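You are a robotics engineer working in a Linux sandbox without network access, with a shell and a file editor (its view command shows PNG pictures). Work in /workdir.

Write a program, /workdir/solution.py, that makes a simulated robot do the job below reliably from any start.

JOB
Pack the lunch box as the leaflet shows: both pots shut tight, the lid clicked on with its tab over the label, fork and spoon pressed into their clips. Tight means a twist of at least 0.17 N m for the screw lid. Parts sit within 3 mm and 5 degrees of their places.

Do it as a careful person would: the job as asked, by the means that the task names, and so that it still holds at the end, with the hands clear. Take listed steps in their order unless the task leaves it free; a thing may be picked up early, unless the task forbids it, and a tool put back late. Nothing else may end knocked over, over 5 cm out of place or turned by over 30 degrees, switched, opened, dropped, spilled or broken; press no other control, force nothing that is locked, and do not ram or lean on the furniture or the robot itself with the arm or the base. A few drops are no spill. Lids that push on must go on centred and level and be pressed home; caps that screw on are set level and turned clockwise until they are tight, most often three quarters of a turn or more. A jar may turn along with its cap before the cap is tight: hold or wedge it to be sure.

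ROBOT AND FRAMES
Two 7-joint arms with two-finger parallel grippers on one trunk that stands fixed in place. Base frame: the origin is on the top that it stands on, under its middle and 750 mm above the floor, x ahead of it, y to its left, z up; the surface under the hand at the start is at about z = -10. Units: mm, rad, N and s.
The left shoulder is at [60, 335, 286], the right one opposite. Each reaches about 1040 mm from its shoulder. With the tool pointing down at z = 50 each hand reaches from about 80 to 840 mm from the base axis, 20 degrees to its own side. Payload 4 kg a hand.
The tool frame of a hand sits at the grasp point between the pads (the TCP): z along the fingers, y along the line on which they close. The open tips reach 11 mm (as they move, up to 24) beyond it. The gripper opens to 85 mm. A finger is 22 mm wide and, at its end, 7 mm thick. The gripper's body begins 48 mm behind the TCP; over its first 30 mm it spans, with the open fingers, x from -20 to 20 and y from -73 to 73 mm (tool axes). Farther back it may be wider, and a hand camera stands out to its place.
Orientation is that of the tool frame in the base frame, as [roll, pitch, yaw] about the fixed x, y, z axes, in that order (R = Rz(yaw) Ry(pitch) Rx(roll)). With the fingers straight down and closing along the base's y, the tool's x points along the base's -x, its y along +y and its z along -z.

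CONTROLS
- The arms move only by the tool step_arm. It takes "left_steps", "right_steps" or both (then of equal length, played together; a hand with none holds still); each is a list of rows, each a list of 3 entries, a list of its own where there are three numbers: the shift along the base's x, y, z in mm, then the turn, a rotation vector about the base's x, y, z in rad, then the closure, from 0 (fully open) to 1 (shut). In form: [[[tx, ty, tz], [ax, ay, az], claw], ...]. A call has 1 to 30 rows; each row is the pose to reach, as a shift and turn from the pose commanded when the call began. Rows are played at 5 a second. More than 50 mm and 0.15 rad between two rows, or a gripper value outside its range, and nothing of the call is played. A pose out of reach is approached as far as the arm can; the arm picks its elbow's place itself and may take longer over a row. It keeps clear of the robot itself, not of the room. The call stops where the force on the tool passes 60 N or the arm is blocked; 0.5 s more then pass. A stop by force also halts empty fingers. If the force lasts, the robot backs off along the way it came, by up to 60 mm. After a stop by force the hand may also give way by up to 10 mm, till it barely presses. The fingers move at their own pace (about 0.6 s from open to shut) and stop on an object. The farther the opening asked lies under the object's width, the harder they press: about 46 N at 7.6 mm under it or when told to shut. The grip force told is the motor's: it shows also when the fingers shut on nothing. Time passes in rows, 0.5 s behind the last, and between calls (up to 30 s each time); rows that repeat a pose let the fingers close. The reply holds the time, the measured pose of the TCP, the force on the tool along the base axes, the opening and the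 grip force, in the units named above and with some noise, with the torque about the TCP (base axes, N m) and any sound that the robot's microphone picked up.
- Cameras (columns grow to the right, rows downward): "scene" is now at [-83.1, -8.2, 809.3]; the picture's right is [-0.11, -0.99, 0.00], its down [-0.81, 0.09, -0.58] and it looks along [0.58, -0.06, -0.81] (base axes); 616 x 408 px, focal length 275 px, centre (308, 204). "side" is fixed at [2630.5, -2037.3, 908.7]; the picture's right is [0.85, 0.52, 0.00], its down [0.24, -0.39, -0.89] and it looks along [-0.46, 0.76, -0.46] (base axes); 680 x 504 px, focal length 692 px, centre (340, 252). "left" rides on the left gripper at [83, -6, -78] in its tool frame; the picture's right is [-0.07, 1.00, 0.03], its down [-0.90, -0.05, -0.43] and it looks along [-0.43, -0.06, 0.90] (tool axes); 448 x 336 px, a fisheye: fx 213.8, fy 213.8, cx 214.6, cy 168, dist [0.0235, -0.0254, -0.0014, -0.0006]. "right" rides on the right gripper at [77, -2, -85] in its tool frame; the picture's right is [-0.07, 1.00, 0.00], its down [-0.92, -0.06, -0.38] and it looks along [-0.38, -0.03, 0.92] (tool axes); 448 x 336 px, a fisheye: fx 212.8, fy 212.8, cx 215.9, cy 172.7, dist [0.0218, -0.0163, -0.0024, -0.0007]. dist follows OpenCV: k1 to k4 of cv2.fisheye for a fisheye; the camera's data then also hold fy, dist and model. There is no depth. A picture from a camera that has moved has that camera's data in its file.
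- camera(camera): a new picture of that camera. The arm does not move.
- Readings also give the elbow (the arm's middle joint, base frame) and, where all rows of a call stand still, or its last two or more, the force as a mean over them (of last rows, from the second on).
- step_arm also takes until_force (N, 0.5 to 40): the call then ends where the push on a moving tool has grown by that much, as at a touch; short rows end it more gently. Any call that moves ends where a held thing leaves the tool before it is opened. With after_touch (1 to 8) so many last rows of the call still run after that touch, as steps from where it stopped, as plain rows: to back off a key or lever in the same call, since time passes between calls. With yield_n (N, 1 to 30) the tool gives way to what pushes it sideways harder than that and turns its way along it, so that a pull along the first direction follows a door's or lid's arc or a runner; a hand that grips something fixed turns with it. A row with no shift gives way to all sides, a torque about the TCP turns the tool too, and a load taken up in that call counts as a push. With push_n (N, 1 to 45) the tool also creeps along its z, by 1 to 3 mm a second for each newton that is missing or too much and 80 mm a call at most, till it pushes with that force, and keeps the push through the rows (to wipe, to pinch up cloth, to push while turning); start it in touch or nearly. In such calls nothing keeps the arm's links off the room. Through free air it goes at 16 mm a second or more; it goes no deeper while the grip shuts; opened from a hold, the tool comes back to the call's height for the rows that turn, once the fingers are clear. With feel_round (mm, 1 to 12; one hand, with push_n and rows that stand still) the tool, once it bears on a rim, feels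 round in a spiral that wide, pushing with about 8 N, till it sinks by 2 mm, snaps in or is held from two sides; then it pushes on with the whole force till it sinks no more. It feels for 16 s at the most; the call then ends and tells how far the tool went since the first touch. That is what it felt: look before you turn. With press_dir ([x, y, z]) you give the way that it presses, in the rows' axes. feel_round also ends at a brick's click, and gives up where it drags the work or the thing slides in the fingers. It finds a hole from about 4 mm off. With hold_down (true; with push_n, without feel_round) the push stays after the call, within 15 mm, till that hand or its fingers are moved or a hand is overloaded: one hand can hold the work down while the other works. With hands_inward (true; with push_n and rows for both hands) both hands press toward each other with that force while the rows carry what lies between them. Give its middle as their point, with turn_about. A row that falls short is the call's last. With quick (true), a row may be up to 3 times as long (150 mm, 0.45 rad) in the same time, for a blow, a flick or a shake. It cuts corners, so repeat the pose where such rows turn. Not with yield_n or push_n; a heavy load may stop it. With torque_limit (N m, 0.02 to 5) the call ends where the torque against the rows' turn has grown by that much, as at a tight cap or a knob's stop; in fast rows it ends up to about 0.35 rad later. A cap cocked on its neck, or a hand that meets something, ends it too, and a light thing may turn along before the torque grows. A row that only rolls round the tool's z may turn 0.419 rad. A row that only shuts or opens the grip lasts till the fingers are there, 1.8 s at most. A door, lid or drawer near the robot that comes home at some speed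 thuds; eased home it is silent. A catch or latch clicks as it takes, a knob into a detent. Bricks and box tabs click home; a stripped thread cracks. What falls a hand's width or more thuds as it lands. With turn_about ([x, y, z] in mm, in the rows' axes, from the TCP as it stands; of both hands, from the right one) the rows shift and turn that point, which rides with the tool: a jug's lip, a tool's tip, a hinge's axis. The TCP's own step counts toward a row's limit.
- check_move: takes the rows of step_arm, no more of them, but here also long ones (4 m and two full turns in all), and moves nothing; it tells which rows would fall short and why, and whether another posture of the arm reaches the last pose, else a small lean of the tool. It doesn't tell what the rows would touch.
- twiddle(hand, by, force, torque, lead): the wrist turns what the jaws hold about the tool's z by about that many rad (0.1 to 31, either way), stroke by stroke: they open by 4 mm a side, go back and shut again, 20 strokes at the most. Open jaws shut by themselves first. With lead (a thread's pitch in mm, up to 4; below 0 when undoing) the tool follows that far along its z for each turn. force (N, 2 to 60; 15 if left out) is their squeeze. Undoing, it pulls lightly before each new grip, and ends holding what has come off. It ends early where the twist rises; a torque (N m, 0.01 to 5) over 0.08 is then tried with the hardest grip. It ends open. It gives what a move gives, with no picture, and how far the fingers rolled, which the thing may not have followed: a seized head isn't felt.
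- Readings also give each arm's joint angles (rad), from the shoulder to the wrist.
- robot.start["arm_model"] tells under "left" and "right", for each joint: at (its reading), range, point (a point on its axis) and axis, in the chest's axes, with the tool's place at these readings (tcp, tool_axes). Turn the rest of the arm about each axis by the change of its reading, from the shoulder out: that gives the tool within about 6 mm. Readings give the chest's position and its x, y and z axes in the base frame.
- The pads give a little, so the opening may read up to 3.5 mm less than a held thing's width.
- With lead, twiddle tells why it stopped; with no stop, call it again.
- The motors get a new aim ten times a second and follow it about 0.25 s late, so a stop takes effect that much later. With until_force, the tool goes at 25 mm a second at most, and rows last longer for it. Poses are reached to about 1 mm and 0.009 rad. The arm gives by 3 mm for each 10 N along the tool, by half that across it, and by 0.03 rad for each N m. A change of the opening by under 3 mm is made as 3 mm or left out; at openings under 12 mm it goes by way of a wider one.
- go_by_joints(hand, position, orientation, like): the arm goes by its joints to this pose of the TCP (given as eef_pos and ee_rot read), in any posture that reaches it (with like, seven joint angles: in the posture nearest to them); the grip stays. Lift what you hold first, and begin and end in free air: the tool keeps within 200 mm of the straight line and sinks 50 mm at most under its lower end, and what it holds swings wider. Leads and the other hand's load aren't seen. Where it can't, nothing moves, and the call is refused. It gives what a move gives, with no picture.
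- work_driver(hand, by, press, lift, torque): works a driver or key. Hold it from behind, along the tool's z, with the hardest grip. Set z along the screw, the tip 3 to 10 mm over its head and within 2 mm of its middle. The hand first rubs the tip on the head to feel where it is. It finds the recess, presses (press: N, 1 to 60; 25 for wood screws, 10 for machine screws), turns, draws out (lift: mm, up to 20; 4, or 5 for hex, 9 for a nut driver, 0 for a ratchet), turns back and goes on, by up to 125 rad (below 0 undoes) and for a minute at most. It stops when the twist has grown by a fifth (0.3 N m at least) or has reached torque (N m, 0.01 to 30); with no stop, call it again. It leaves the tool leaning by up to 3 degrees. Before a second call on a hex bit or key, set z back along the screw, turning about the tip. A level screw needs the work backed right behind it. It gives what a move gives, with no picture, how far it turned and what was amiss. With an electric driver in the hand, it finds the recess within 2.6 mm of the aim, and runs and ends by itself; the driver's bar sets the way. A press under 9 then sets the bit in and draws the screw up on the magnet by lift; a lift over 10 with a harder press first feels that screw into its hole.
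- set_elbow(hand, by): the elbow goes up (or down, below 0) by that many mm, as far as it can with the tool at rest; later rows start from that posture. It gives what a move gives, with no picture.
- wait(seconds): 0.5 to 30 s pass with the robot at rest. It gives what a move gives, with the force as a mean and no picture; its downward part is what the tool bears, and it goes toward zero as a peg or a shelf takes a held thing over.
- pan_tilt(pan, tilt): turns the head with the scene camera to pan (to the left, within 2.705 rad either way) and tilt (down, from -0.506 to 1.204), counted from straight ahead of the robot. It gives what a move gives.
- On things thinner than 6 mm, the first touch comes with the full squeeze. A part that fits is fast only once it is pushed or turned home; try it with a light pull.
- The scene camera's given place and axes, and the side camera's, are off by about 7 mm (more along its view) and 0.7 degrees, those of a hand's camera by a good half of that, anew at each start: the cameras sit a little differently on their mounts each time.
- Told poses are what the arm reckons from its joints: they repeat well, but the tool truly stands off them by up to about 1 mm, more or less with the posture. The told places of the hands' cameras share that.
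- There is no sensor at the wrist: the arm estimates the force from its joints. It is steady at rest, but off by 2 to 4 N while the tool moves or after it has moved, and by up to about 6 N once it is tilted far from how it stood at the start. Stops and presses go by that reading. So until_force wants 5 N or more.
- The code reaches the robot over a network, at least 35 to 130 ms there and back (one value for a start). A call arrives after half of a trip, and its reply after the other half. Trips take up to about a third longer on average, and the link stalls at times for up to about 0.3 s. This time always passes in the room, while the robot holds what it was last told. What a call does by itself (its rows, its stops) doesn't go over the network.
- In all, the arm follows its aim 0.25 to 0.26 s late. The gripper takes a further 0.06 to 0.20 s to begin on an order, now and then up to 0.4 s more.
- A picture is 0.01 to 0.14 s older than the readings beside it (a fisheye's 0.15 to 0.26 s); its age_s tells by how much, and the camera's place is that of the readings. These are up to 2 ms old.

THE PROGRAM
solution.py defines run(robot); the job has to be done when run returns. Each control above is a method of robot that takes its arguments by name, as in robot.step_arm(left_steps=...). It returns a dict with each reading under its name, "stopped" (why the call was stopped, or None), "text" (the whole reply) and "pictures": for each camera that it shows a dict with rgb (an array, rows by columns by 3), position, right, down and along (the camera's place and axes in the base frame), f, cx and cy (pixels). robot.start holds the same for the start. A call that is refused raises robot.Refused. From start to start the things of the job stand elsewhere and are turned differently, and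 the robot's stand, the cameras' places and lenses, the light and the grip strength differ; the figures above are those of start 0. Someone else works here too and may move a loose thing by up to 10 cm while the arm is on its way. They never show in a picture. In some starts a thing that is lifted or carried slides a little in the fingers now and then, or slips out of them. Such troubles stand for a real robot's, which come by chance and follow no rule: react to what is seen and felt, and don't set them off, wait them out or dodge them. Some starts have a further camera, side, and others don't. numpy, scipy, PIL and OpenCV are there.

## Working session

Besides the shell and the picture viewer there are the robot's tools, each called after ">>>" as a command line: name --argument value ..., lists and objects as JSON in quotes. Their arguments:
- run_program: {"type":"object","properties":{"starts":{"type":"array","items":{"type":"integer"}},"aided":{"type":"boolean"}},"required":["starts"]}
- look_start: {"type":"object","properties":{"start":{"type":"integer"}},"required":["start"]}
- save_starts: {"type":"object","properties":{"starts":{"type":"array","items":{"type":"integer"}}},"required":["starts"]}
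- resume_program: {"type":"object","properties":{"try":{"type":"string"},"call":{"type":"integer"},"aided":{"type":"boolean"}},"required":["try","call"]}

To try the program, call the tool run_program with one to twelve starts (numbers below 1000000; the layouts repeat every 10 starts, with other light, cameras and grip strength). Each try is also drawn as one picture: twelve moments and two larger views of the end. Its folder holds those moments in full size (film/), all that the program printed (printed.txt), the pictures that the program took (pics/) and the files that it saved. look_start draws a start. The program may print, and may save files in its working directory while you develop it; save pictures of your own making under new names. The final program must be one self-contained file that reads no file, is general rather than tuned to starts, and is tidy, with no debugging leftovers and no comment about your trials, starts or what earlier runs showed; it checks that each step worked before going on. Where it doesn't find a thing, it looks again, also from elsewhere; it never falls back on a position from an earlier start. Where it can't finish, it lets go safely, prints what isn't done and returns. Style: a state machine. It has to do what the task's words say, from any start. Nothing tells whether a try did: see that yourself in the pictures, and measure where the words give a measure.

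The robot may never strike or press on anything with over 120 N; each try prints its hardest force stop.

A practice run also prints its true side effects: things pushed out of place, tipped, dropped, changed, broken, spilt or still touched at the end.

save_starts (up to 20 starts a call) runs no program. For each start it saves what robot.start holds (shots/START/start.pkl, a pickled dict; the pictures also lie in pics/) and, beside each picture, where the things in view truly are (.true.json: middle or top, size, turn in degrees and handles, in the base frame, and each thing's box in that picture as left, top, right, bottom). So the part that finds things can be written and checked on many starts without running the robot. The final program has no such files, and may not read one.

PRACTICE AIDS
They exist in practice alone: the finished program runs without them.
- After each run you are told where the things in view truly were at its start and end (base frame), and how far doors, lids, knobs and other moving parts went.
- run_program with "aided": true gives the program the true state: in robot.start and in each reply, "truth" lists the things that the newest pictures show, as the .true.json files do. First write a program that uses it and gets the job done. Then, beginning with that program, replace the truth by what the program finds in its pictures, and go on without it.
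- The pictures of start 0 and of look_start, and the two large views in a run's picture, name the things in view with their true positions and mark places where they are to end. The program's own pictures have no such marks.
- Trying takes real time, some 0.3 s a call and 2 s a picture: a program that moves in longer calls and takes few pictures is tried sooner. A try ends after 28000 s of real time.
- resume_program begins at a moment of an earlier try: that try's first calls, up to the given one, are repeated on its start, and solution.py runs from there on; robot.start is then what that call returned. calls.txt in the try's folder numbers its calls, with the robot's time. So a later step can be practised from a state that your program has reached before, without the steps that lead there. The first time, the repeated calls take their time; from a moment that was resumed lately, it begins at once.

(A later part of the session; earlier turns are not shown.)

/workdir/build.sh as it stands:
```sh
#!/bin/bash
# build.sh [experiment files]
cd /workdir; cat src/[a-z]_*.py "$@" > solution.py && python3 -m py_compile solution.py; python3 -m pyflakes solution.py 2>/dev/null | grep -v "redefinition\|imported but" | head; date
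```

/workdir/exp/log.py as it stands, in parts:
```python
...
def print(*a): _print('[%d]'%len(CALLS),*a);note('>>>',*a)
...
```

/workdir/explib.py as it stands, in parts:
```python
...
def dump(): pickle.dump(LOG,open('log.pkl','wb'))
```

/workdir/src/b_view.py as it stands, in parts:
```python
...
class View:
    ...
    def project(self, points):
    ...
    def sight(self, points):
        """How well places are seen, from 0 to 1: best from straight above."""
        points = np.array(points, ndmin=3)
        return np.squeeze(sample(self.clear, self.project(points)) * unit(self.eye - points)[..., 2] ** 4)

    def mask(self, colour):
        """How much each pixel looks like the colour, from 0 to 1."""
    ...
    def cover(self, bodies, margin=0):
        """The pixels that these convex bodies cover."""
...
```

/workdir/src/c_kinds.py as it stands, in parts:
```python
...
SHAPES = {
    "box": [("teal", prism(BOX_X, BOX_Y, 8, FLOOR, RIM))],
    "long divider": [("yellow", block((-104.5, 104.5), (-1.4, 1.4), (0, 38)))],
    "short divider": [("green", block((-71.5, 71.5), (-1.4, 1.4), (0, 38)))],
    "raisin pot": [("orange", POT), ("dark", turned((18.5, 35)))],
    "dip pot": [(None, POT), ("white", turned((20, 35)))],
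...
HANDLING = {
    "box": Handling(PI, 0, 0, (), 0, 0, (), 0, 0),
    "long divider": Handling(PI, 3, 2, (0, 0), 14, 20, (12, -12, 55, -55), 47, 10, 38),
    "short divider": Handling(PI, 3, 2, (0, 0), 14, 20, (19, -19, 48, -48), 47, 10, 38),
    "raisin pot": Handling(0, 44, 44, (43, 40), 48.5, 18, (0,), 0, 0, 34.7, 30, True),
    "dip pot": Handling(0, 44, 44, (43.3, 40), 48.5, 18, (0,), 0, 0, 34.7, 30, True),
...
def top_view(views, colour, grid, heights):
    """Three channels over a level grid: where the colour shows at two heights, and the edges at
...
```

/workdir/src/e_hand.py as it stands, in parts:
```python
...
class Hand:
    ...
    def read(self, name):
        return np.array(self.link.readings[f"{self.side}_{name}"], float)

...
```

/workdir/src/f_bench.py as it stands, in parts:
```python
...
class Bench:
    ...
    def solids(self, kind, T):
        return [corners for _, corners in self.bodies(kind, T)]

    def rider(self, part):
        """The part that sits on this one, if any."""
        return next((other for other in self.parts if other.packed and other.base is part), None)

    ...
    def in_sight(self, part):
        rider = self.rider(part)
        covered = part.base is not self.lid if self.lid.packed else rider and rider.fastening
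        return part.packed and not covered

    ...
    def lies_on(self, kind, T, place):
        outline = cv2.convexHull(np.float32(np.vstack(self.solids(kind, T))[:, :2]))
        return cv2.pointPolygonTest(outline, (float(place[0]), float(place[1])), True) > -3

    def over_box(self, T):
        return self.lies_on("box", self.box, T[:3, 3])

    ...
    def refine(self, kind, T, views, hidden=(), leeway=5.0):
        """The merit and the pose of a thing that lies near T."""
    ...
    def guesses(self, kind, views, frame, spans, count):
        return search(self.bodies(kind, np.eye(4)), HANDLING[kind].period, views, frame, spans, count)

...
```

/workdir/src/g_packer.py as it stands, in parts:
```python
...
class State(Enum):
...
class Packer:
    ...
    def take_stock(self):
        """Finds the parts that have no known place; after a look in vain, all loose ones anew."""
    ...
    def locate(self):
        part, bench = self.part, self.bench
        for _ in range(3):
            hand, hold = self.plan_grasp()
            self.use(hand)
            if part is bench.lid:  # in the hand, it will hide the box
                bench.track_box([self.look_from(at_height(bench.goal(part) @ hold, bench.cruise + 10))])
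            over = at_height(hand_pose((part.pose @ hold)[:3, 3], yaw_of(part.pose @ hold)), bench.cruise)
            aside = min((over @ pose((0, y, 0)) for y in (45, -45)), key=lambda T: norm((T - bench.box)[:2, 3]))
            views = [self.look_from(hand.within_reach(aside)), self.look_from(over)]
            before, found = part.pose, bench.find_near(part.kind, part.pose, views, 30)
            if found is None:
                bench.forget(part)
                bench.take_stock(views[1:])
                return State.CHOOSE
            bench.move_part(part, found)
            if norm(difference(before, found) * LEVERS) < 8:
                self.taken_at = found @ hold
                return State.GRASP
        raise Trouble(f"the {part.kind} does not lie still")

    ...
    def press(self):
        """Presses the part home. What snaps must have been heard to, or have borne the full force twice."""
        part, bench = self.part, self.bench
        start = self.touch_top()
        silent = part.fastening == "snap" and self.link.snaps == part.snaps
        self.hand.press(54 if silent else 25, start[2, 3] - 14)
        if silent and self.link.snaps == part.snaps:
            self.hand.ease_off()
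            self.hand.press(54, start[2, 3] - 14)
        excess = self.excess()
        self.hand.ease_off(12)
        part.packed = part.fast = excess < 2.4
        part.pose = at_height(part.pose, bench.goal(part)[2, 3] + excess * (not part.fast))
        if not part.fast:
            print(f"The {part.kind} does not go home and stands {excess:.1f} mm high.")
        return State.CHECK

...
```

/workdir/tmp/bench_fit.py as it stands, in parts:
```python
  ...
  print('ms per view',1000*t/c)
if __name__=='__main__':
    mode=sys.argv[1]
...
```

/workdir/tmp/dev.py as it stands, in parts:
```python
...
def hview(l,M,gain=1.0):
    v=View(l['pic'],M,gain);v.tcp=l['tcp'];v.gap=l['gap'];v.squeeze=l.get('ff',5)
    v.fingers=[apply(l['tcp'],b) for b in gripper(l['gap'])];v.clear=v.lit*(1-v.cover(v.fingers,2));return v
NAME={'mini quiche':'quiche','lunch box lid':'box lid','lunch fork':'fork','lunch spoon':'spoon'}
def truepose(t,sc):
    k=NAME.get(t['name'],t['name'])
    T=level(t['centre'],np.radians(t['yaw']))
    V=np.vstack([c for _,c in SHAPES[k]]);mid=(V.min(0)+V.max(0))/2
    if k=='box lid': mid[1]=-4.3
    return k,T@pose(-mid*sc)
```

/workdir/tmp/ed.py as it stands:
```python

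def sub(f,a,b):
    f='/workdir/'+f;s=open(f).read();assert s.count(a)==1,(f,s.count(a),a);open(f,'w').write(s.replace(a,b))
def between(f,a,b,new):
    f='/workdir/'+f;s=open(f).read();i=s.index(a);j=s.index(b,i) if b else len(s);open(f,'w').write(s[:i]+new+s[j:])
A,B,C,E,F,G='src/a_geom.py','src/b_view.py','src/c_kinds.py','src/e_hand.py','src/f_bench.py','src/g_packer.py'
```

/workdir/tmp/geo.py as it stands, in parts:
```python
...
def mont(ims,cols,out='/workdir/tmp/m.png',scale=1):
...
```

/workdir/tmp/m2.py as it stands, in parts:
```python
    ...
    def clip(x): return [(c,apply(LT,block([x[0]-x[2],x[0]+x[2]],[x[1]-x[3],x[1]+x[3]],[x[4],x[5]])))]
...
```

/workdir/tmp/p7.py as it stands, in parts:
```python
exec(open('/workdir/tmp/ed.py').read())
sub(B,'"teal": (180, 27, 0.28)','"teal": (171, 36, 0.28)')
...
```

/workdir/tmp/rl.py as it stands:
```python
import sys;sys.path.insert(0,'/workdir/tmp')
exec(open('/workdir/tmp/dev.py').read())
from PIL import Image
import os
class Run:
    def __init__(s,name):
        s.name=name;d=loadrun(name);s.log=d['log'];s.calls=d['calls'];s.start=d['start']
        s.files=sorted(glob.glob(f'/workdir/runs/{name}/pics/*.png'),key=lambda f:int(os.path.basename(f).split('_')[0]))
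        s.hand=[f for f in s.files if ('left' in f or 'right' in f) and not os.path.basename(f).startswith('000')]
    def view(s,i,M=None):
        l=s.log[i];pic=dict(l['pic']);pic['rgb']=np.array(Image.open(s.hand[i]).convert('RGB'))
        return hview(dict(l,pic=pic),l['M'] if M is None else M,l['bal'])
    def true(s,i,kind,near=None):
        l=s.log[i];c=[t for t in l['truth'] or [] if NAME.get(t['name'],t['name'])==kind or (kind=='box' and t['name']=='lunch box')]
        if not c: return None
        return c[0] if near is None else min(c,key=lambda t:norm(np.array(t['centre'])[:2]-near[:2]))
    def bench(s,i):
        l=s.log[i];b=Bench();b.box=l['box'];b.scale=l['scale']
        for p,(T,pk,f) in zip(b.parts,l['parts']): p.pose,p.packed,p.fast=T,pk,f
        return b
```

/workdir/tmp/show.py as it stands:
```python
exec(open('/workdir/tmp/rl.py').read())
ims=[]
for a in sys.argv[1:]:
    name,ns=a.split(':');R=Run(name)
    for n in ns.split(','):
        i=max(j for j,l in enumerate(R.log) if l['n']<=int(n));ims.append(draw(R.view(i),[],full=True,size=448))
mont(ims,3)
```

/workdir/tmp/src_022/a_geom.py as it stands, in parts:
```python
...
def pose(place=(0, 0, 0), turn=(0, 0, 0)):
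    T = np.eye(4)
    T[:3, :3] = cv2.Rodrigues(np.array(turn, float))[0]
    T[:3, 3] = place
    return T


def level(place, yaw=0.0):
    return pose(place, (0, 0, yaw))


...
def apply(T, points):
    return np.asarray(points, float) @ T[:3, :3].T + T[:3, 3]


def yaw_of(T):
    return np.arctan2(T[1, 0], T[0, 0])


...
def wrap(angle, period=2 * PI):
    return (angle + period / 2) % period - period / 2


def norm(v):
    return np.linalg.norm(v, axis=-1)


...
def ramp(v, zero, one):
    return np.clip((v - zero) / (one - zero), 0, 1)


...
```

```bash
cd /workdir && python3 - <<'E'
exec(open('tmp/ed.py').read())
sub(G,'''stands {excess:.1f} mm high.")
        return State.CHECK''','''stands {excess:.1f} mm high.")
        return State.CHECK if part.fast else State.CHOOSE''')
sub(G,'''            if part is bench.lid:  # in the hand''','''            if part is bench.lid and not bench.over_box(part.pose):  # in the hand''')
E
./build.sh exp/log.py exp/drops.py
```

```text
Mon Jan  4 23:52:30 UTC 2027
```

>>> run_program --starts '[30,31,32,33,34,35]' --aided true

```text
start 30: the program ran to its end; ended at 364 s after 204 calls; force stops 0; side effects: none; picture: runs/023_start30/film.png
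truly, at the start (base frame, mm): long divider middle [362.0, -115.0, 21.0], turned -71.0 degrees; short divider middle [607.0, -219.0, 21.0], turned 76.0 degrees; short divider middle [596.0, -10.0, 21.0], turned -85.0 degrees; dip pot middle [364.0, 30.0, 19.0], turned 94.0 degrees; raisin pot middle [422.0, 194.0, 19.0], turned -100.0 degrees; baking cup middle [517.0, 42.0, 13.0], turned 94.0 degrees; mini quiche middle [580.0, 109.0, 15.0], turned -102.0 degrees; baking cup middle [511.0, 125.0, 13.0], turned 94.0 degrees; mini quiche middle [368.0, 103.0, 15.0], turned -149.0 degrees; clementine middle [483.0, 206.0, 21.0], turned 29.0 degrees; ice pack middle [349.0, 205.0, 14.0], turned -12.0 degrees; snap lid middle [422.0, 49.0, 7.0], turned -153.0 degrees; screw lid middle [438.0, 110.0, 7.0], turned 60.0 degrees; lunch box lid middle [460.0, -374.0, 16.0], turned -86.0 degrees; lunch fork middle [574.0, -383.0, 13.0], turned -76.0 degrees; lunch spoon middle [628.0, -373.0, 13.0], turned 94.0 degrees
truly, at the end (base frame, mm): long divider middle [475.0, -130.0, 48.0], turned -85.0 degrees; short divider middle [673.0, -231.0, -8.0], turned 92.0 degrees; short divider middle [636.0, -85.0, 5.0], turned -108.0 degrees; dip pot middle [384.0, -77.0, 31.0], turned 107.0 degrees; raisin pot middle [492.0, 87.0, 23.0], turned -155.0 degrees; baking cup middle [519.0, 44.0, 13.0], turned 86.0 degrees; mini quiche middle [580.0, 109.0, 15.0], turned -102.0 degrees; baking cup middle [513.0, 128.0, 13.0], turned 97.0 degrees; mini quiche middle [368.0, 103.0, 15.0], turned -149.0 degrees; clementine middle [483.0, 206.0, 21.0], turned 29.0 degrees; ice pack middle [349.0, 205.0, 14.0], turned -12.0 degrees; snap lid middle [422.0, 49.0, 7.0], turned -153.0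 degrees; screw lid middle [436.0, 114.0, 7.0], turned 59.0 degrees; lunch box lid middle [483.0, -269.0, 48.0], turned 9.0 degrees; lunch fork middle [575.0, -384.0, 13.0], turned -76.0 degrees; lunch spoon middle [628.0, -373.0, 13.0], turned 94.0 degrees
[204] ValueError: matmul: Input operand 0 does not have enough dimensions (has 0, gufunc core with signature (n?,k),(k,m?)->(n?,m?) requires 1)

start 31: the program ran to its end; ended at 490 s after 295 calls; force stops 0; side effects: none; picture: runs/023_start31/film.png
truly, at the start (base frame, mm): long divider middle [314.0, -135.0, 26.0], turned -54.0 degrees; short divider middle [583.0, -63.0, 26.0], turned -68.0 degrees; short divider middle [479.0, 80.0, 26.0], turned -54.0 degrees; dip pot middle [161.0, 144.0, 25.0], turned 31.0 degrees; raisin pot middle [184.0, 85.0, 25.0], turned 28.0 degrees; baking cup middle [370.0, 102.0, 18.0], turned 126.0 degrees; mini quiche middle [227.0, 186.0, 20.0], turned 112.0 degrees; baking cup middle [320.0, 171.0, 18.0], turned 126.0 degrees; mini quiche middle [270.0, 228.0, 20.0], turned 17.0 degrees; clementine middle [245.0, -6.0, 26.0], turned 142.0 degrees; ice pack middle [393.0, 197.0, 19.0], turned 163.0 degrees; snap lid middle [246.0, 125.0, 13.0], turned -72.0 degrees; screw lid middle [292.0, 52.0, 13.0], turned 145.0 degrees; lunch box lid middle [546.0, -304.0, 21.0], turned -69.0 degrees; lunch fork middle [640.0, -204.0, 18.0], turned 122.0 degrees; lunch spoon middle [687.0, -196.0, 18.0], turned 126.0 degrees
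truly, at the end (base frame, mm): long divider middle [431.0, -66.0, 30.0], turned -53.0 degrees; short divider middle [429.0, -39.0, 52.0], turned -123.0 degrees; short divider middle [452.0, -94.0, 30.0], turned 37.0 degrees; dip pot middle [221.0, 83.0, 25.0], turned 31.0 degrees; raisin pot middle [313.0, 10.0, 28.0], turned 28.0 degrees; baking cup middle [370.0, 102.0, 18.0], turned 126.0 degrees; mini quiche middle [227.0, 186.0, 20.0], turned 112.0 degrees; baking cup middle [320.0, 171.0, 18.0], turned 126.0 degrees; mini quiche middle [270.0, 228.0, 20.0], turned 17.0 degrees; clementine middle [245.0, -6.0, 26.0], turned 142.0 degrees; ice pack middle [393.0, 197.0, 19.0], turned 163.0 degrees; snap lid middle [246.0, 125.0, 13.0], turned -72.0 degrees; screw lid middle [292.0, 52.0, 13.0], turned 145.0 degrees; lunch box lid middle [452.0, -98.0, 74.0], turned 99.0 degrees; lunch fork middle [640.0, -204.0, 18.0], turned 122.0 degrees; lunch spoon middle [687.0, -196.0, 18.0], turned 126.0 degrees
[295] ValueError: matmul: Input operand 0 does not have enough dimensions (has 0, gufunc core with signature (n?,k),(k,m?)->(n?,m?) requires 1)

start 32: the program ran to its end; ended at 393 s after 221 calls; force stops 0; side effects: none; picture: runs/023_start32/film.png
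truly, at the start (base frame, mm): long divider middle [341.0, -109.0, 22.0], turned -71.0 degrees; short divider middle [592.0, -179.0, 22.0], turned 114.0 degrees; short divider middle [578.0, -9.0, 22.0], turned 118.0 degrees; dip pot middle [311.0, 111.0, 21.0], turned -128.0 degrees; raisin pot middle [321.0, 51.0, 21.0], turned -65.0 degrees; baking cup middle [496.0, 61.0, 14.0], turned 95.0 degrees; mini quiche middle [566.0, 134.0, 16.0], turned 3.0 degrees; baking cup middle [488.0, 145.0, 14.0], turned 95.0 degrees; mini quiche middle [302.0, 204.0, 16.0], turned -97.0 degrees; clementine middle [458.0, 246.0, 23.0], turned -159.0 degrees; ice pack middle [392.0, 232.0, 16.0], turned -60.0 degrees; snap lid middle [401.0, 39.0, 9.0], turned 89.0 degrees; screw lid middle [399.0, 124.0, 9.0], turned 136.0 degrees; lunch box lid middle [450.0, -381.0, 18.0], turned -94.0 degrees; lunch fork middle [569.0, -360.0, 14.0], turned -85.0 degrees; lunch spoon middle [609.0, -347.0, 15.0], turned 84.0 degrees
truly, at the end (base frame, mm): long divider middle [426.0, -117.0, 20.0], turned -90.0 degrees; short divider middle [488.0, -169.0, 35.0], turned 158.0 degrees; short divider middle [482.0, -77.0, 8.0], turned 65.0 degrees; dip pot middle [385.0, -67.0, 73.0], turned -119.0 degrees; raisin pot middle [411.0, -34.0, 34.0], turned -6.0 degrees; baking cup middle [496.0, 61.0, 14.0], turned 95.0 degrees; mini quiche middle [566.0, 134.0, 16.0], turned 3.0 degrees; baking cup middle [488.0, 145.0, 14.0], turned 95.0 degrees; mini quiche middle [302.0, 204.0, 16.0], turned -97.0 degrees; clementine middle [458.0, 246.0, 23.0], turned -159.0 degrees; ice pack middle [392.0, 232.0, 16.0], turned -60.0 degrees; snap lid middle [401.0, 39.0, 9.0], turned 89.0 degrees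; screw lid middle [399.0, 124.0, 9.0], turned 136.0 degrees; lunch box lid middle [453.0, -313.0, 46.0], turned -42.0 degrees; lunch fork middle [569.0, -360.0, 14.0], turned -85.0 degrees; lunch spoon middle [609.0, -347.0, 15.0], turned 84.0 degrees
[221] ValueError: matmul: Input operand 0 does not have enough dimensions (has 0, gufunc core with signature (n?,k),(k,m?)->(n?,m?) requires 1)

start 33: the program ran to its end; ended at 396 s after 233 calls; force stops 0; side effects: lb long was dropped, not set down; picture: runs/023_start33/film.png
truly, at the start (base frame, mm): long divider middle [348.0, -66.0, 23.0], turned -87.0 degrees; short divider middle [604.0, -157.0, 23.0], turned 109.0 degrees; short divider middle [592.0, 25.0, 23.0], turned 117.0 degrees; dip pot middle [433.0, 273.0, 21.0], turned 133.0 degrees; raisin pot middle [517.0, 298.0, 21.0], turned 26.0 degrees; baking cup middle [512.0, 119.0, 14.0], turned 93.0 degrees; mini quiche middle [360.0, 193.0, 16.0], turned -42.0 degrees; baking cup middle [508.0, 206.0, 14.0], turned 93.0 degrees; mini quiche middle [351.0, 127.0, 16.0], turned 63.0 degrees; clementine middle [349.0, 278.0, 23.0], turned 179.0 degrees; ice pack middle [586.0, 210.0, 16.0], turned 54.0 degrees; snap lid middle [444.0, 188.0, 9.0], turned -160.0 degrees; screw lid middle [414.0, 100.0, 9.0], turned -90.0 degrees; lunch box lid middle [436.0, -345.0, 18.0], turned -91.0 degrees; lunch fork middle [552.0, -339.0, 14.0], turned -95.0 degrees; lunch spoon middle [614.0, -332.0, 15.0], turned 84.0 degrees
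truly, at the end (base frame, mm): long divider middle [384.0, -65.0, 23.0], turned -87.0 degrees; short divider middle [474.0, -134.0, 24.0], turned 168.0 degrees; short divider middle [472.0, -36.0, 29.0], turned -178.0 degrees; dip pot middle [433.0, 19.0, 25.0], turned 114.0 degrees; raisin pot middle [493.0, -92.0, 29.0], turned 9.0 degrees; baking cup middle [512.0, 119.0, 14.0], turned 93.0 degrees; mini quiche middle [360.0, 193.0, 16.0], turned -42.0 degrees; baking cup middle [508.0, 206.0, 14.0], turned 93.0 degrees; mini quiche middle [351.0, 127.0, 16.0], turned 63.0 degrees; clementine middle [349.0, 278.0, 23.0], turned 179.0 degrees; ice pack middle [586.0, 210.0, 16.0], turned 54.0 degrees; snap lid middle [444.0, 188.0, 9.0], turned -160.0 degrees; screw lid middle [414.0, 100.0, 9.0], turned -90.0 degrees; lunch box lid middle [469.0, -117.0, 71.0], turned 58.0 degrees; lunch fork middle [552.0, -339.0, 14.0], turned -95.0 degrees; lunch spoon middle [614.0, -332.0, 15.0], turned 84.0 degrees
[233] ValueError: matmul: Input operand 0 does not have enough dimensions (has 0, gufunc core with signature (n?,k),(k,m?)->(n?,m?) requires 1)

start 34: the program ran to its end; ended at 584 s after 354 calls; force stops 0; side effects: none; picture: runs/023_start34/film.png
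truly, at the start (base frame, mm): long divider middle [338.0, -110.0, 23.0], turned -79.0 degrees; short divider middle [590.0, -157.0, 23.0], turned 66.0 degrees; short divider middle [577.0, 19.0, 23.0], turned 78.0 degrees; dip pot middle [302.0, 222.0, 21.0], turned -1.0 degrees; raisin pot middle [316.0, 160.0, 21.0], turned 21.0 degrees; baking cup middle [491.0, 91.0, 14.0], turned 98.0 degrees; mini quiche middle [409.0, 247.0, 16.0], turned 137.0 degrees; baking cup middle [480.0, 175.0, 14.0], turned 98.0 degrees; mini quiche middle [469.0, 259.0, 16.0], turned 179.0 degrees; clementine middle [327.0, 92.0, 23.0], turned -62.0 degrees; ice pack middle [553.0, 169.0, 16.0], turned -121.0 degrees; snap lid middle [407.0, 176.0, 9.0], turned -25.0 degrees; screw lid middle [425.0, 71.0, 9.0], turned 131.0 degrees; lunch box lid middle [453.0, -332.0, 18.0], turned -87.0 degrees; lunch fork middle [572.0, -330.0, 15.0], turned -89.0 degrees; lunch spoon middle [629.0, -323.0, 15.0], turned 98.0 degrees
truly, at the end (base frame, mm): long divider middle [489.0, -106.0, 59.0], turned -93.0 degrees; short divider middle [488.0, -143.0, 57.0], turned 176.0 degrees; short divider middle [477.0, -69.0, 9.0], turned 50.0 degrees; dip pot middle [336.0, 147.0, 21.0], turned -18.0 degrees; raisin pot middle [464.0, -72.0, 28.0], turned 12.0 degrees; baking cup middle [491.0, 91.0, 14.0], turned 98.0 degrees; mini quiche middle [409.0, 247.0, 16.0], turned 137.0 degrees; baking cup middle [480.0, 175.0, 14.0], turned 98.0 degrees; mini quiche middle [469.0, 259.0, 16.0], turned 179.0 degrees; clementine middle [327.0, 92.0, 23.0], turned -62.0 degrees; ice pack middle [553.0, 169.0, 16.0], turned -121.0 degrees; snap lid middle [407.0, 176.0, 9.0], turned -25.0 degrees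; screw lid middle [425.0, 71.0, 9.0], turned 131.0 degrees; lunch box lid middle [455.0, -336.0, 18.0], turned -88.0 degrees; lunch fork middle [572.0, -330.0, 15.0], turned -89.0 degrees; lunch spoon middle [629.0, -323.0, 15.0], turned 98.0 degrees
[116] SEAT: the long divider stops 44 mm over its place
[354] ValueError: matmul: Input operand 0 does not have enough dimensions (has 0, gufunc core with signature (n?,k),(k,m?)->(n?,m?) requires 1)

start 35: the program ran to its end; ended at 198 s after 83 calls; force stops 0; side effects: none; picture: runs/023_start35/film.png
truly, at the start (base frame, mm): long divider middle [327.0, -14.0, 25.0], turned -82.0 degrees; short divider middle [582.0, -90.0, 25.0], turned -59.0 degrees; short divider middle [570.0, 102.0, 25.0], turned -78.0 degrees; dip pot middle [424.0, 354.0, 23.0], turned 171.0 degrees; raisin pot middle [363.0, 317.0, 23.0], turned 3.0 degrees; baking cup middle [468.0, 180.0, 16.0], turned 98.0 degrees; mini quiche middle [300.0, 311.0, 18.0], turned 127.0 degrees; baking cup middle [456.0, 264.0, 16.0], turned 98.0 degrees; mini quiche middle [312.0, 137.0, 18.0], turned -159.0 degrees; clementine middle [308.0, 227.0, 25.0], turned -172.0 degrees; ice pack middle [529.0, 264.0, 18.0], turned 5.0 degrees; snap lid middle [382.0, 243.0, 11.0], turned 167.0 degrees; screw lid middle [403.0, 163.0, 11.0], turned -8.0 degrees; lunch box lid middle [439.0, -279.0, 20.0], turned -80.0 degrees; lunch fork middle [568.0, -249.0, 16.0], turned -70.0 degrees; lunch spoon middle [605.0, -246.0, 17.0], turned 102.0 degrees
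truly, at the end (base frame, mm): long divider middle [327.0, -14.0, 25.0], turned -82.0 degrees; short divider middle [582.0, -90.0, 25.0], turned -59.0 degrees; short divider middle [570.0, 102.0, 25.0], turned -78.0 degrees; dip pot middle [424.0, 354.0, 23.0], turned 171.0 degrees; raisin pot middle [363.0, 317.0, 23.0], turned 3.0 degrees; baking cup middle [468.0, 180.0, 16.0], turned 98.0 degrees; mini quiche middle [300.0, 311.0, 18.0], turned 127.0 degrees; baking cup middle [456.0, 264.0, 16.0], turned 98.0 degrees; mini quiche middle [312.0, 137.0, 18.0], turned -159.0 degrees; clementine middle [308.0, 227.0, 25.0], turned -172.0 degrees; ice pack middle [529.0, 264.0, 18.0], turned 5.0 degrees; snap lid middle [382.0, 243.0, 11.0], turned 167.0 degrees; screw lid middle [403.0, 163.0, 11.0], turned -8.0 degrees; lunch box lid middle [439.0, -279.0, 20.0], turned -80.0 degrees; lunch fork middle [568.0, -249.0, 16.0], turned -70.0 degrees; lunch spoon middle [605.0, -246.0, 17.0], turned 102.0 degrees
[65] Not in sight: quiche
[82] Not in sight: quiche
[83] Not done: long divider, short divider, short divider, raisin pot, dip pot, screw lid, snap lid, baking cup, baking cup, quiche, quiche, ice pack, clementine, box lid, fork, spoon
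```

```bash
cd /workdir && grep -h "@" runs/023_start3*/trace.txt | cut -c13-100; sed -n 1,22p runs/023_start34/trace.txt | cut -c1-200; python3 tmp/show.py 023_start35:50,52,54,56,58,61
```

```text
@ long divider [ 15.  11. 105.] [-0.  9. 47.] 13
@ short divider [ 45. -69. 105.] [  33. -155.    4.] 103
@ raisin pot [201.  14. 101.] [216. -25.  22.] 84
@ dip pot [ 60.  75. 101.] [60. 96. 30.] 77
@ box lid [-104.   16.  114.] [-138.   11.   47.] 23
ase @ level(part.place * self.scale, part.yaw)
@ long divider [-13.  -0. 106.] [-0.  1. 24.] 0
@ short divider [-35. -18. 105.] [-35.   2.  24.] 0
@ short divider [  9. -45. 106.] [ 21. -14.  47.] 93
@ raisin pot [151.  60. 102.] [130.  51.  22.] 83
@ dip pot [260.  84. 102.] [244.  81.  19.] 0
@ box lid [-37.   7. 115.] [-39.   3.  68.] 2
ase @ level(part.place * self.scale, part.yaw)
@ long divider [ 17.  37. 106.] [-0. 32. 48.] 14
@ short divider [-72. -84. 106.] [-58. -21.  33.] 98
@ short divider [ 71. -63. 106.] [ 34. -20.   6.] 90
@ raisin pot [ 92.  72. 102.] [91. 74. 71.] 0
@ dip pot [ 55.  75. 102.] [53. 75. 71.] 0
@ box lid [-195.   25.  115.] [-198.   30.   44.] 14
ase @ level(part.place * self.scale, part.yaw)
@ long divider [ 13.  87. 109.] [ 0. 87. 21.] 0
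@ short divider [-66. -60. 109.] [-58.  -8.  32.] 95
@ short divider [ 40.  14. 109.] [ 37. -13.  51.] 22
@ raisin pot [-34. -41. 104.] [-32. -20.  27.] 84
@ dip pot [ 85.  33. 104.] [82. 34. 23.] 0
@ box lid [-54.   8. 118.] [-55.   4.  69.] 0
ase @ level(part.place * self.scale, part.yaw)
@ long divider [ 11.  -0. 107.] [-0.  0. 56.] 9
@ short divider [ 50. -31. 105.] [-35.  12.  54.] 6
@ raisin pot [ 18.   6. 101.] [15.  5. 25.] 0
@ dip pot [257. 115. 102.] [248. 107.  18.] 0
@ box lid [-68.   5. 116.] [-231.   19.   15.] 0
ase @ level(part.place * self.scale, part.yaw)
   4   16.6 find_box left 
  21   50.6    touch left 6.76
  41   88.7    touch right 7.26
  42   90.1 calibrate m 87 92 87 92 [468.22 -84.94   3.14] 1.0185333391319358 [(array([ 0.23, -3.97, -0.12,  0.2 ,  0.11, -1.17]), array([0.95, 0.97, 1.08])), (array([-0.68, -0.01,  2.07,  0.3 ,  0.12
  45   94.2 find_label right 
  62  129.1 take_stock []
  62  129.1 == LOCATE long divider
  66  148.5 locate left m 81 8 true-est [ 0.1  1.  -0.5] yaw -0.5 tilt 0 gap 85.3 0.0 w -0.4
  77  161.2 grasp left m 99 true-est [ 0.1  1.  -0.5] yaw 0.5 tilt 0 gap 2.9 43.9 w -0.4
  80  165.2    in hand 0.95 [-0.3 -0.2 -2.3  0.   1.1  0.1] 0.94 [ 0.6  0.2  3.5  0.  -1.7 -0. ] true-est [-0.1  0.7  5.9] yaw -0.1 tilt 4 gap 2.9
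  81  166.9 carry left m 95 94 100 99
  87  172.9    met at 48.3 [0. 0.]
  93  180.0    met at 44.1 [-1.  0.]
  98  185.7    met at 42.5 [-2.  0.]
 107  194.9    met at 41.7 [-1.  0.]
 114  202.2    met at 40.4 [-1. -1.]
 116  204.4 >>> SEAT: the long divider stops 44 mm over its place
 123  216.6 recover left 
 140  248.8 take_stock [('long divider', 'true-est [-0.3  0.4  0.5] yaw -0.3 tilt 0')]
 140  248.8 == LOCATE long divider
 145  272.3 locate left m 97 7 true-est [-0.1  0.6 -0.5] yaw -0.4 tilt 0 gap 85.0 0.1 w -0.4
 151  279.3 grasp left m 98 true-est [ 0.1 -0.3 -0.5] yaw -0.4 tilt 0 gap 2.9 43.4 w -0.4
```

View /workdir/tmp/m.png

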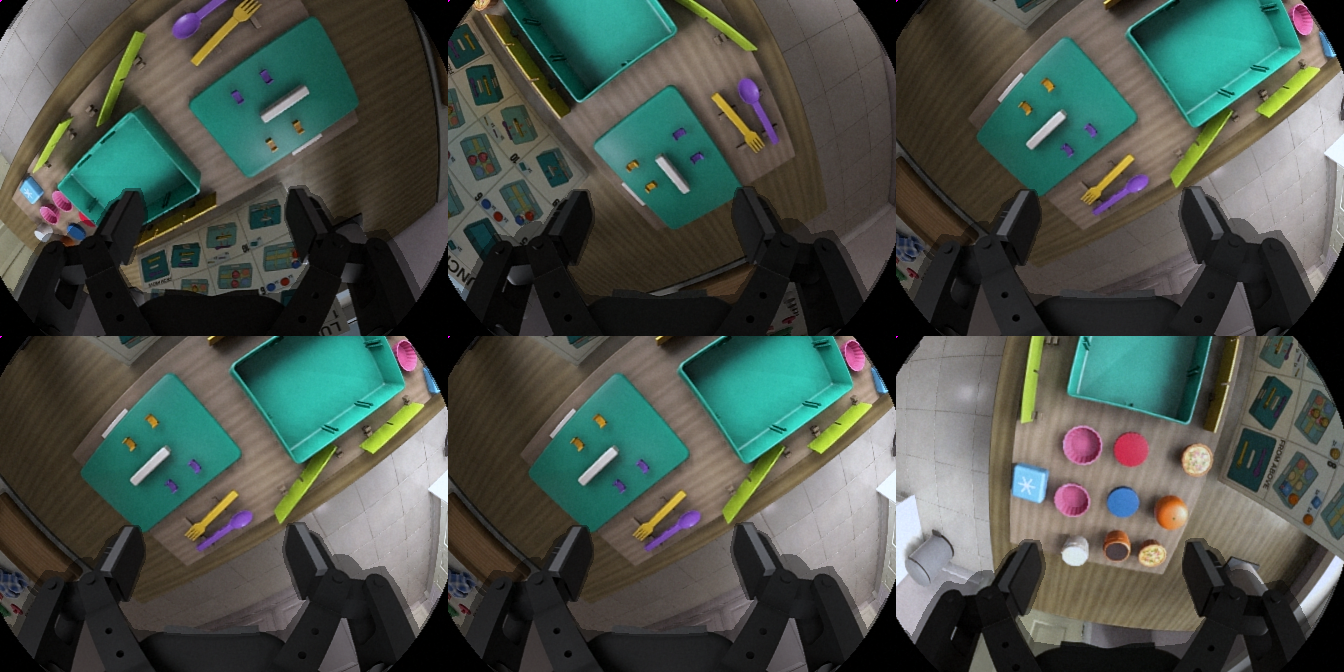

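```bash
cd /workdir && cat > tmp/w7.py <<'E'
exec(open('/workdir/tmp/rl.py').read())
R=Run(sys.argv[1]);L=R.log;kind=sys.argv[2]
I=[i for i,l in enumerate(L) if l['state']=='take_stock'];ims=[]
for I in (I[:8],I[8:16]):
    if not I: break
    V=[R.view(i) for i in I];b=R.bench(I[0])
    print([t['centre'] for t in R.start if NAME.get(t['name'],t['name'])==kind])
    for s,T in b.guesses(kind,V,b.box,(470,260),14):
        steep=sorted(V,key=lambda v:-v.sight(T[:3,3]))[:4];m,Q=b.refine(kind,T,steep)
        print('%.2f %.2f'%(s,m),Q[:2,3].round(),end=' | ')
    xs,ys=np.meshgrid(np.arange(-470,470,1.5),np.arange(-260,260,1.5))
    l=top_view(V,SHAPES[kind][-1][0],apply(b.box,np.dstack([xs,ys,0*xs])),(7,23))
    ims+=[np.uint8(np.dstack([l[...,0]]*3)*255),np.uint8(np.dstack([norm(l[...,1:])]*3)*255)]
mont(ims,2)
E
python3 tmp/w7.py 023_start35 quiche
```

```text
[[300.0, 311.0, 18.0], [312.0, 137.0, 18.0]]
0.48 0.58 [306. 225.] | 0.34 0.00 [457. 263.] | 0.34 0.00 [469. 179.] | 0.31 0.41 [312. 136.] | 0.27 0.63 [300. 310.] | 0.26 0.00 [423. 353.] | 0.23 0.00 [384. 241.] | 0.22 0.00 [404. 163.] | 0.21 0.23 [362. 315.] | 0.20 0.00 [523. 259.] | 0.18 0.23 [ 587. -279.] | 0.17 0.24 [332.  76.] | 0.17 0.25 [355. -99.] | 0.15 0.18 [ 555. -214.] | [[300.0, 311.0, 18.0], [312.0, 137.0, 18.0]]
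0.48 0.68 [308. 225.] | 0.33 0.00 [458. 264.] | 0.32 0.41 [312. 136.] | 0.32 0.00 [470. 181.] | 0.25 0.00 [424. 354.] | 0.25 0.00 [384. 242.] | 0.23 0.50 [300. 310.] | 0.23 0.00 [403. 165.] | 0.21 0.28 [ 587. -281.] | 0.20 0.00 [529. 265.] | 0.20 0.09 [362. 316.] | 0.18 0.28 [351. -97.] | 0.16 0.21 [ 555. -215.] | 0.16 0.24 [332.  77.] | 
```

View /workdir/tmp/m.png

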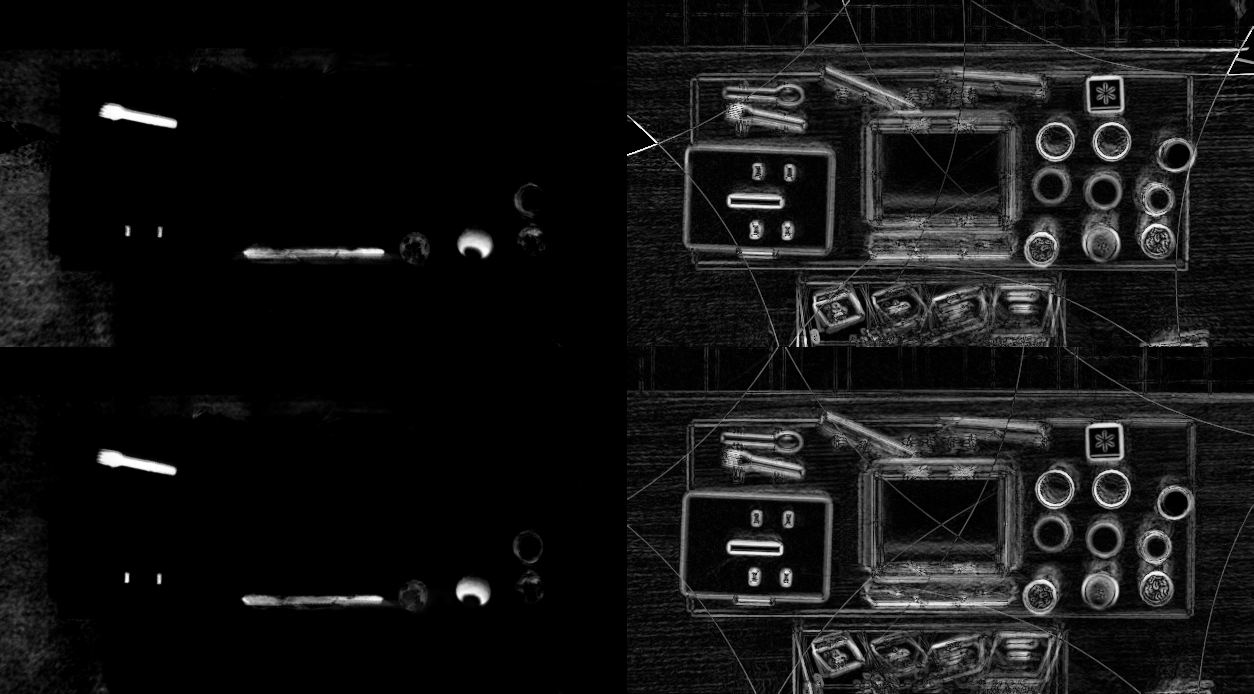

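```bash
cd /workdir && cat > tmp/w8.py <<'E'
exec(open('/workdir/tmp/rl.py').read())
ims=[];kind=sys.argv[1]
def speck(v):
    g=np.log(v.rgb+.1);d=cv2.GaussianBlur(g,(0,0),.8)-cv2.GaussianBlur(g,(0,0),2)
    return cv2.medianBlur(np.uint8(np.clip(norm(d)*1000,0,255)),13)/1000
for name in sys.argv[2:]:
    R=Run(name);L=R.log;I=[i for i,l in enumerate(L) if l['state']=='take_stock'][:8];b=R.bench(I[0])
    t=[t for t in R.start if NAME.get(t['name'],t['name'])==kind]
    if not t: continue
    T=truepose(t[-1],b.scale)[1];v=max((R.view(i) for i in I),key=lambda v:v.sight(T[:3,3]))
    c=v.project(T[:3,3]+(0,0,15)).astype(int).clip(24,(420,310));cut=lambda a:cv2.resize(np.uint8(np.clip(a[c[1]-24:c[1]+24,c[0]-24:c[0]+24],0,1)*255),(96,96),interpolation=cv2.INTER_CUBIC)
    ims.append(np.hstack([cut(v.rgb),cut(np.dstack([v.mask(SHAPES[kind][-1][0])]*3)),cut(np.dstack([speck(v)*12]*3))]))
    k=v.cover(b.solids(kind,T),-2)>0
    print(name[4:],[np.percentile(a[k],[25,50,75]).round(2 if j else 0).tolist() for j,a in enumerate(v.hsv)],'%.2f %.3f'%(v.mask(SHAPES[kind][-1][0])[k].mean(),np.median(speck(v)[k])))
mont(ims,4)
E
python3 tmp/w8.py quiche $(ls runs | grep "^019\|^022\|^023")
```

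```text
start0 [[37.0, 40.0, 43.0], [0.54, 0.59, 0.63], [0.73, 0.79, 0.84]] 0.97 0.090
start1 [[43.0, 50.0, 58.0], [0.3, 0.36, 0.44], [0.86, 0.9, 0.92]] 0.51 0.078
start2 [[43.0, 48.0, 53.0], [0.37, 0.41, 0.45], [0.69, 0.74, 0.78]] 0.31 0.065
start4 [[38.0, 42.0, 45.0], [0.57, 0.63, 0.68], [0.88, 0.94, 0.98]] 1.00 0.095
start5 [[38.0, 41.0, 44.0], [0.53, 0.58, 0.62], [0.65, 0.69, 0.73]] 0.92 0.077
start7 [[36.0, 40.0, 44.0], [0.44, 0.49, 0.52], [0.59, 0.65, 0.68]] 0.65 0.075
start8 [[40.0, 44.0, 47.0], [0.48, 0.55, 0.59], [0.75, 0.8, 0.83]] 0.89 0.071
start9 [[44.0, 49.0, 55.0], [0.46, 0.55, 0.61], [0.86, 0.89, 0.91]] 0.88 0.088
start21 [[39.0, 44.0, 48.0], [0.42, 0.49, 0.55], [0.81, 0.86, 0.9]] 0.86 0.090
start22 [[39.0, 43.0, 47.0], [0.33, 0.39, 0.47], [0.6, 0.64, 0.68]] 0.31 0.052
start23 [[41.0, 44.0, 47.0], [0.63, 0.7, 0.75], [0.69, 0.74, 0.78]] 0.98 0.099
start24 [[41.0, 46.0, 51.0], [0.47, 0.54, 0.61], [0.81, 0.86, 0.9]] 0.88 0.105
start25 [[36.0, 41.0, 47.0], [0.42, 0.49, 0.53], [0.92, 0.96, 0.98]] 0.93 0.078
start26 [[45.0, 49.0, 54.0], [0.53, 0.61, 0.68], [0.86, 0.91, 0.94]] 0.93 0.092
start27 [[42.0, 49.0, 58.0], [0.33, 0.4, 0.47], [0.9, 0.93, 0.94]] 0.70 0.063
start28 [[35.0, 39.0, 43.0], [0.44, 0.51, 0.57], [0.74, 0.79, 0.83]] 0.75 0.084
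start30 [[43.0, 46.0, 50.0], [0.5, 0.55, 0.61], [0.75, 0.8, 0.85]] 0.92 0.097
start31 [[57.0, 63.0, 67.0], [0.53, 0.63, 0.71], [0.91, 0.94, 0.99]] 0.48 0.109
start32 [[42.0, 50.0, 56.0], [0.26, 0.33, 0.39], [0.81, 0.84, 0.85]] 0.22 0.049
start33 [[33.0, 37.0, 41.0], [0.47, 0.52, 0.57], [0.62, 0.67, 0.71]] 0.76 0.079
start34 [[37.0, 41.0, 45.0], [0.42, 0.48, 0.53], [0.68, 0.71, 0.74]] 0.61 0.075
start35 [[33.0, 38.0, 45.0], [0.33, 0.39, 0.44], [0.77, 0.81, 0.85]] 0.34 0.077
```

View /workdir/tmp/m.png

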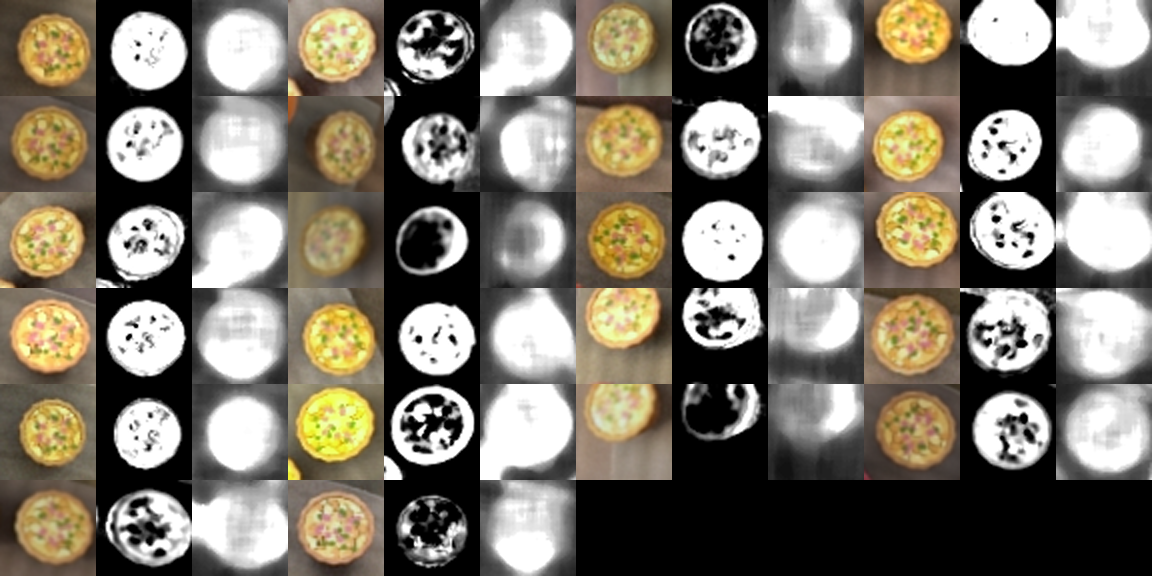

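```bash
cd /workdir && cat > tmp/reg.py <<'E'
# reg.py MODE(stock|close) SEEDS RUN...   perception regression, seed 0 = unchanged pictures
import os;os.environ['OMP_NUM_THREADS']='1';os.environ['OPENBLAS_NUM_THREADS']='1'
exec(open('/workdir/tmp/rl.py').read())
cv2.setNumThreads(0)
from multiprocessing import Pool
import zlib
def aug(R,i,seed):
    l=R.log[i];pic=dict(l['pic']);im=np.float32(Image.open(R.hand[i]).convert('RGB'))
    if seed:
        r=np.random.default_rng(zlib.crc32((R.name+l['side']).encode())+seed)
        g=im.mean(2,keepdims=True);im=(g+(im-g)*r.uniform(.8,1.15))*r.uniform(.75,1.25)*r.uniform(.95,1.05,3)
        im=cv2.GaussianBlur(im,(0,0),r.uniform(.1,.7))+r.normal(0,r.uniform(0,2),im.shape)*(g>4)
    pic['rgb']=np.uint8(im.clip(0,255));return hview(dict(l,pic=pic),l['M'],l['bal'])
def err(kind,T,tr,b):
    c=[truepose(t,b.scale)[1] for t in tr or [] if NAME.get(t['name'],t['name'])==kind]
    per=HANDLING[kind].period
    return min([norm((Q-T)[:2,3])+(20*(abs(wrap(yaw_of(Q)-yaw_of(T),per))>.15) if per else 0) for Q in c],default=np.nan)
def stock(a):
    name,seed=a;R=Run(name);L=R.log;I=[i for i,l in enumerate(L) if l['state']=='take_stock'][:8];b=R.bench(I[0]);V=[aug(R,i,seed) for i in I]
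    tr=[t for i in I for t in L[i]['truth']];rec=[];_r=b.refine;_c=b.candidates;out=[]
    def cand(kind,*a,**k):
        f=_c(kind,*a,**k);rec.extend((kind,r,T) for r,T in f);return f
    ms=[]
    def ref(kind,*a,**k): m,T=_r(kind,*a,**k);ms.append((T,m));return m,T
    b.candidates=cand;b.refine=ref;b.take_stock(V)
    for p in b.parts:
        if p.pose is None: out.append((name,seed,'stock',p.kind,0,99,0));continue
        r=[r for k,r,T in rec if T is p.pose][0];m=[m for T,m in ms if T is p.pose][0]
        rival=max([q for k,q,T in rec if k!=p.kind and b.lies_on(p.kind,p.pose,T[:3,3]) and q>min([x for kk,x,TT in rec if any(TT is o.pose for o in b.parts if o.kind==k)],default=0)],default=0)
        out.append((name,seed,'stock',p.kind,m,err(p.kind,p.pose,tr,b),r-rival))
    return out
def close(a):
    name,seed=a;R=Run(name);L=R.log;out=[]
    for i,l in enumerate(L[:-1]):
        st=l['state']
        if st not in('locate','check','grasp') or L[i+1]['state']==st: continue
        b=R.bench(i+1);V=[aug(R,j,seed) for j in ([i] if st=='grasp' else [i-1,i])];cur=b.parts[l['part']]
        for p in b.parts:
            if p.pose is None or not(p is cur or st=='check' and cur.kind=='clementine' and b.in_sight(p) and 'div' not in p.kind): continue
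            m,T=b.refine(p.kind,p.pose@level((1,-1,0),.01),V,b.solids(b.rider(p).kind,b.rider(p).pose) if b.rider(p) else [])
            out.append((name+':%d'%l['n'],seed,st,p.kind+'*'*bool(b.rider(p)),m,err(p.kind,T,l['truth'],b),0))
    return out
if __name__=='__main__':
    jobs=[(n,int(s)) for n in sys.argv[3:] for s in sys.argv[2].split(',')]
    with Pool(2) as p: O=[o for r in p.map(globals()[sys.argv[1]],jobs,1) for o in r]
    pickle.dump(O,open('/workdir/tmp/reg.pkl','wb'))
    for k in sorted({o[3] for o in O}):
        s='%-14s'%k
        for st in sorted({o[2] for o in O}):
            A=np.array([o[4:] for o in O if o[2]==st and o[3]==k])
            if len(A): s+=' | %s m %.2f %.2f e %.1f %.1f'%(st[:2],A[:,0].min(),np.percentile(A[:,0],10),np.nanmean(A[:,1].clip(0,5)),np.nanmax(A[:,1]))+(' lead %.2f'%A[:,2].min() if st=='stock' else '')
        print(s)
    print('; '.join('%s/%d %s %s %.2f %.1f'%(o[0].replace('_start','_'),*o[1:6]) for o in O if (o[4]<.48 or o[5]>(6 if o[2]=='stock' else 2.8)) and not('div' in o[3] and o[4]>.48 and o[5]<6))[:2500])
E
python3 - <<'E'
exec(open('tmp/ed.py').read())
between(B,'# Middle and half width','class View','''# Middle and half width of the hue in degrees; the saturations from doubtful to sure.
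HUES = {"teal": (171, 36, 0.20, 0.36), "yellow": (49, 18, 0.44, 0.60), "green": (88, 25, 0.32, 0.48),
        "orange": (26, 15, 0.48, 0.64), "pink": (336, 30, 0.22, 0.38), "red": (359, 21, 0.37, 0.53),
        "blue": (218, 22, 0.26, 0.42), "ice": (208, 22, 0.14, 0.30), "purple": (276, 28, 0.14, 0.30),
        "crust": (43, 21, 0.20, 0.55)}


''')
between(B,'                middle, half, least = HUES','            self.masks[colour] =','''                middle, half, doubtful, sure = HUES[colour]
                glare = ramp(value, 0.8, 0.95)
                m = (ramp(abs(wrap(hue - middle, 360)) - 6 * glare, half + 4, half - 4)
                     * ramp(saturation / (1 - 0.4 * glare), doubtful, sure) * ramp(value, 0.06, 0.14))
''')
E
time python3 tmp/reg.py stock 0,1,2 $(ls runs | grep "^019\|^022\|^023")
```

```text
baking cup     | st m 0.91 0.99 e 0.8 1.9 lead 1.56
box lid        | st m 0.95 0.96 e 0.9 1.8 lead 1.43
clementine     | st m 0.81 0.93 e 1.1 3.0 lead 1.03
dip pot        | st m 0.72 0.81 e 1.0 2.2 lead 1.27
fork           | st m 0.00 0.92 e 1.2 385.2 lead 0.00
ice pack       | st m 0.78 0.83 e 1.1 1.6 lead 1.20
long divider   | st m 0.67 0.81 e 0.9 2.5 lead 0.50
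quiche         | st m 0.79 0.89 e 1.0 2.2 lead 1.20
raisin pot     | st m 0.69 0.75 e 1.1 3.0 lead 1.04
screw lid      | st m 0.90 0.96 e 1.0 2.1 lead 1.58
short divider  | st m 0.00 0.87 e 1.0 99.0 lead 0.00
snap lid       | st m 0.91 0.95 e 0.8 1.8 lead 1.66
spoon          | st m 0.89 0.97 e 1.1 2.5 lead 1.57
019_0/1 stock fork 0.58 385.2; 019_5/1 stock fork 0.00 99.0; 019_7/1 stock short divider 0.00 99.0; 019_7/2 stock short divider 0.00 99.0
real	7m21.060s
user	14m29.327s
sys	0m2.674s
```

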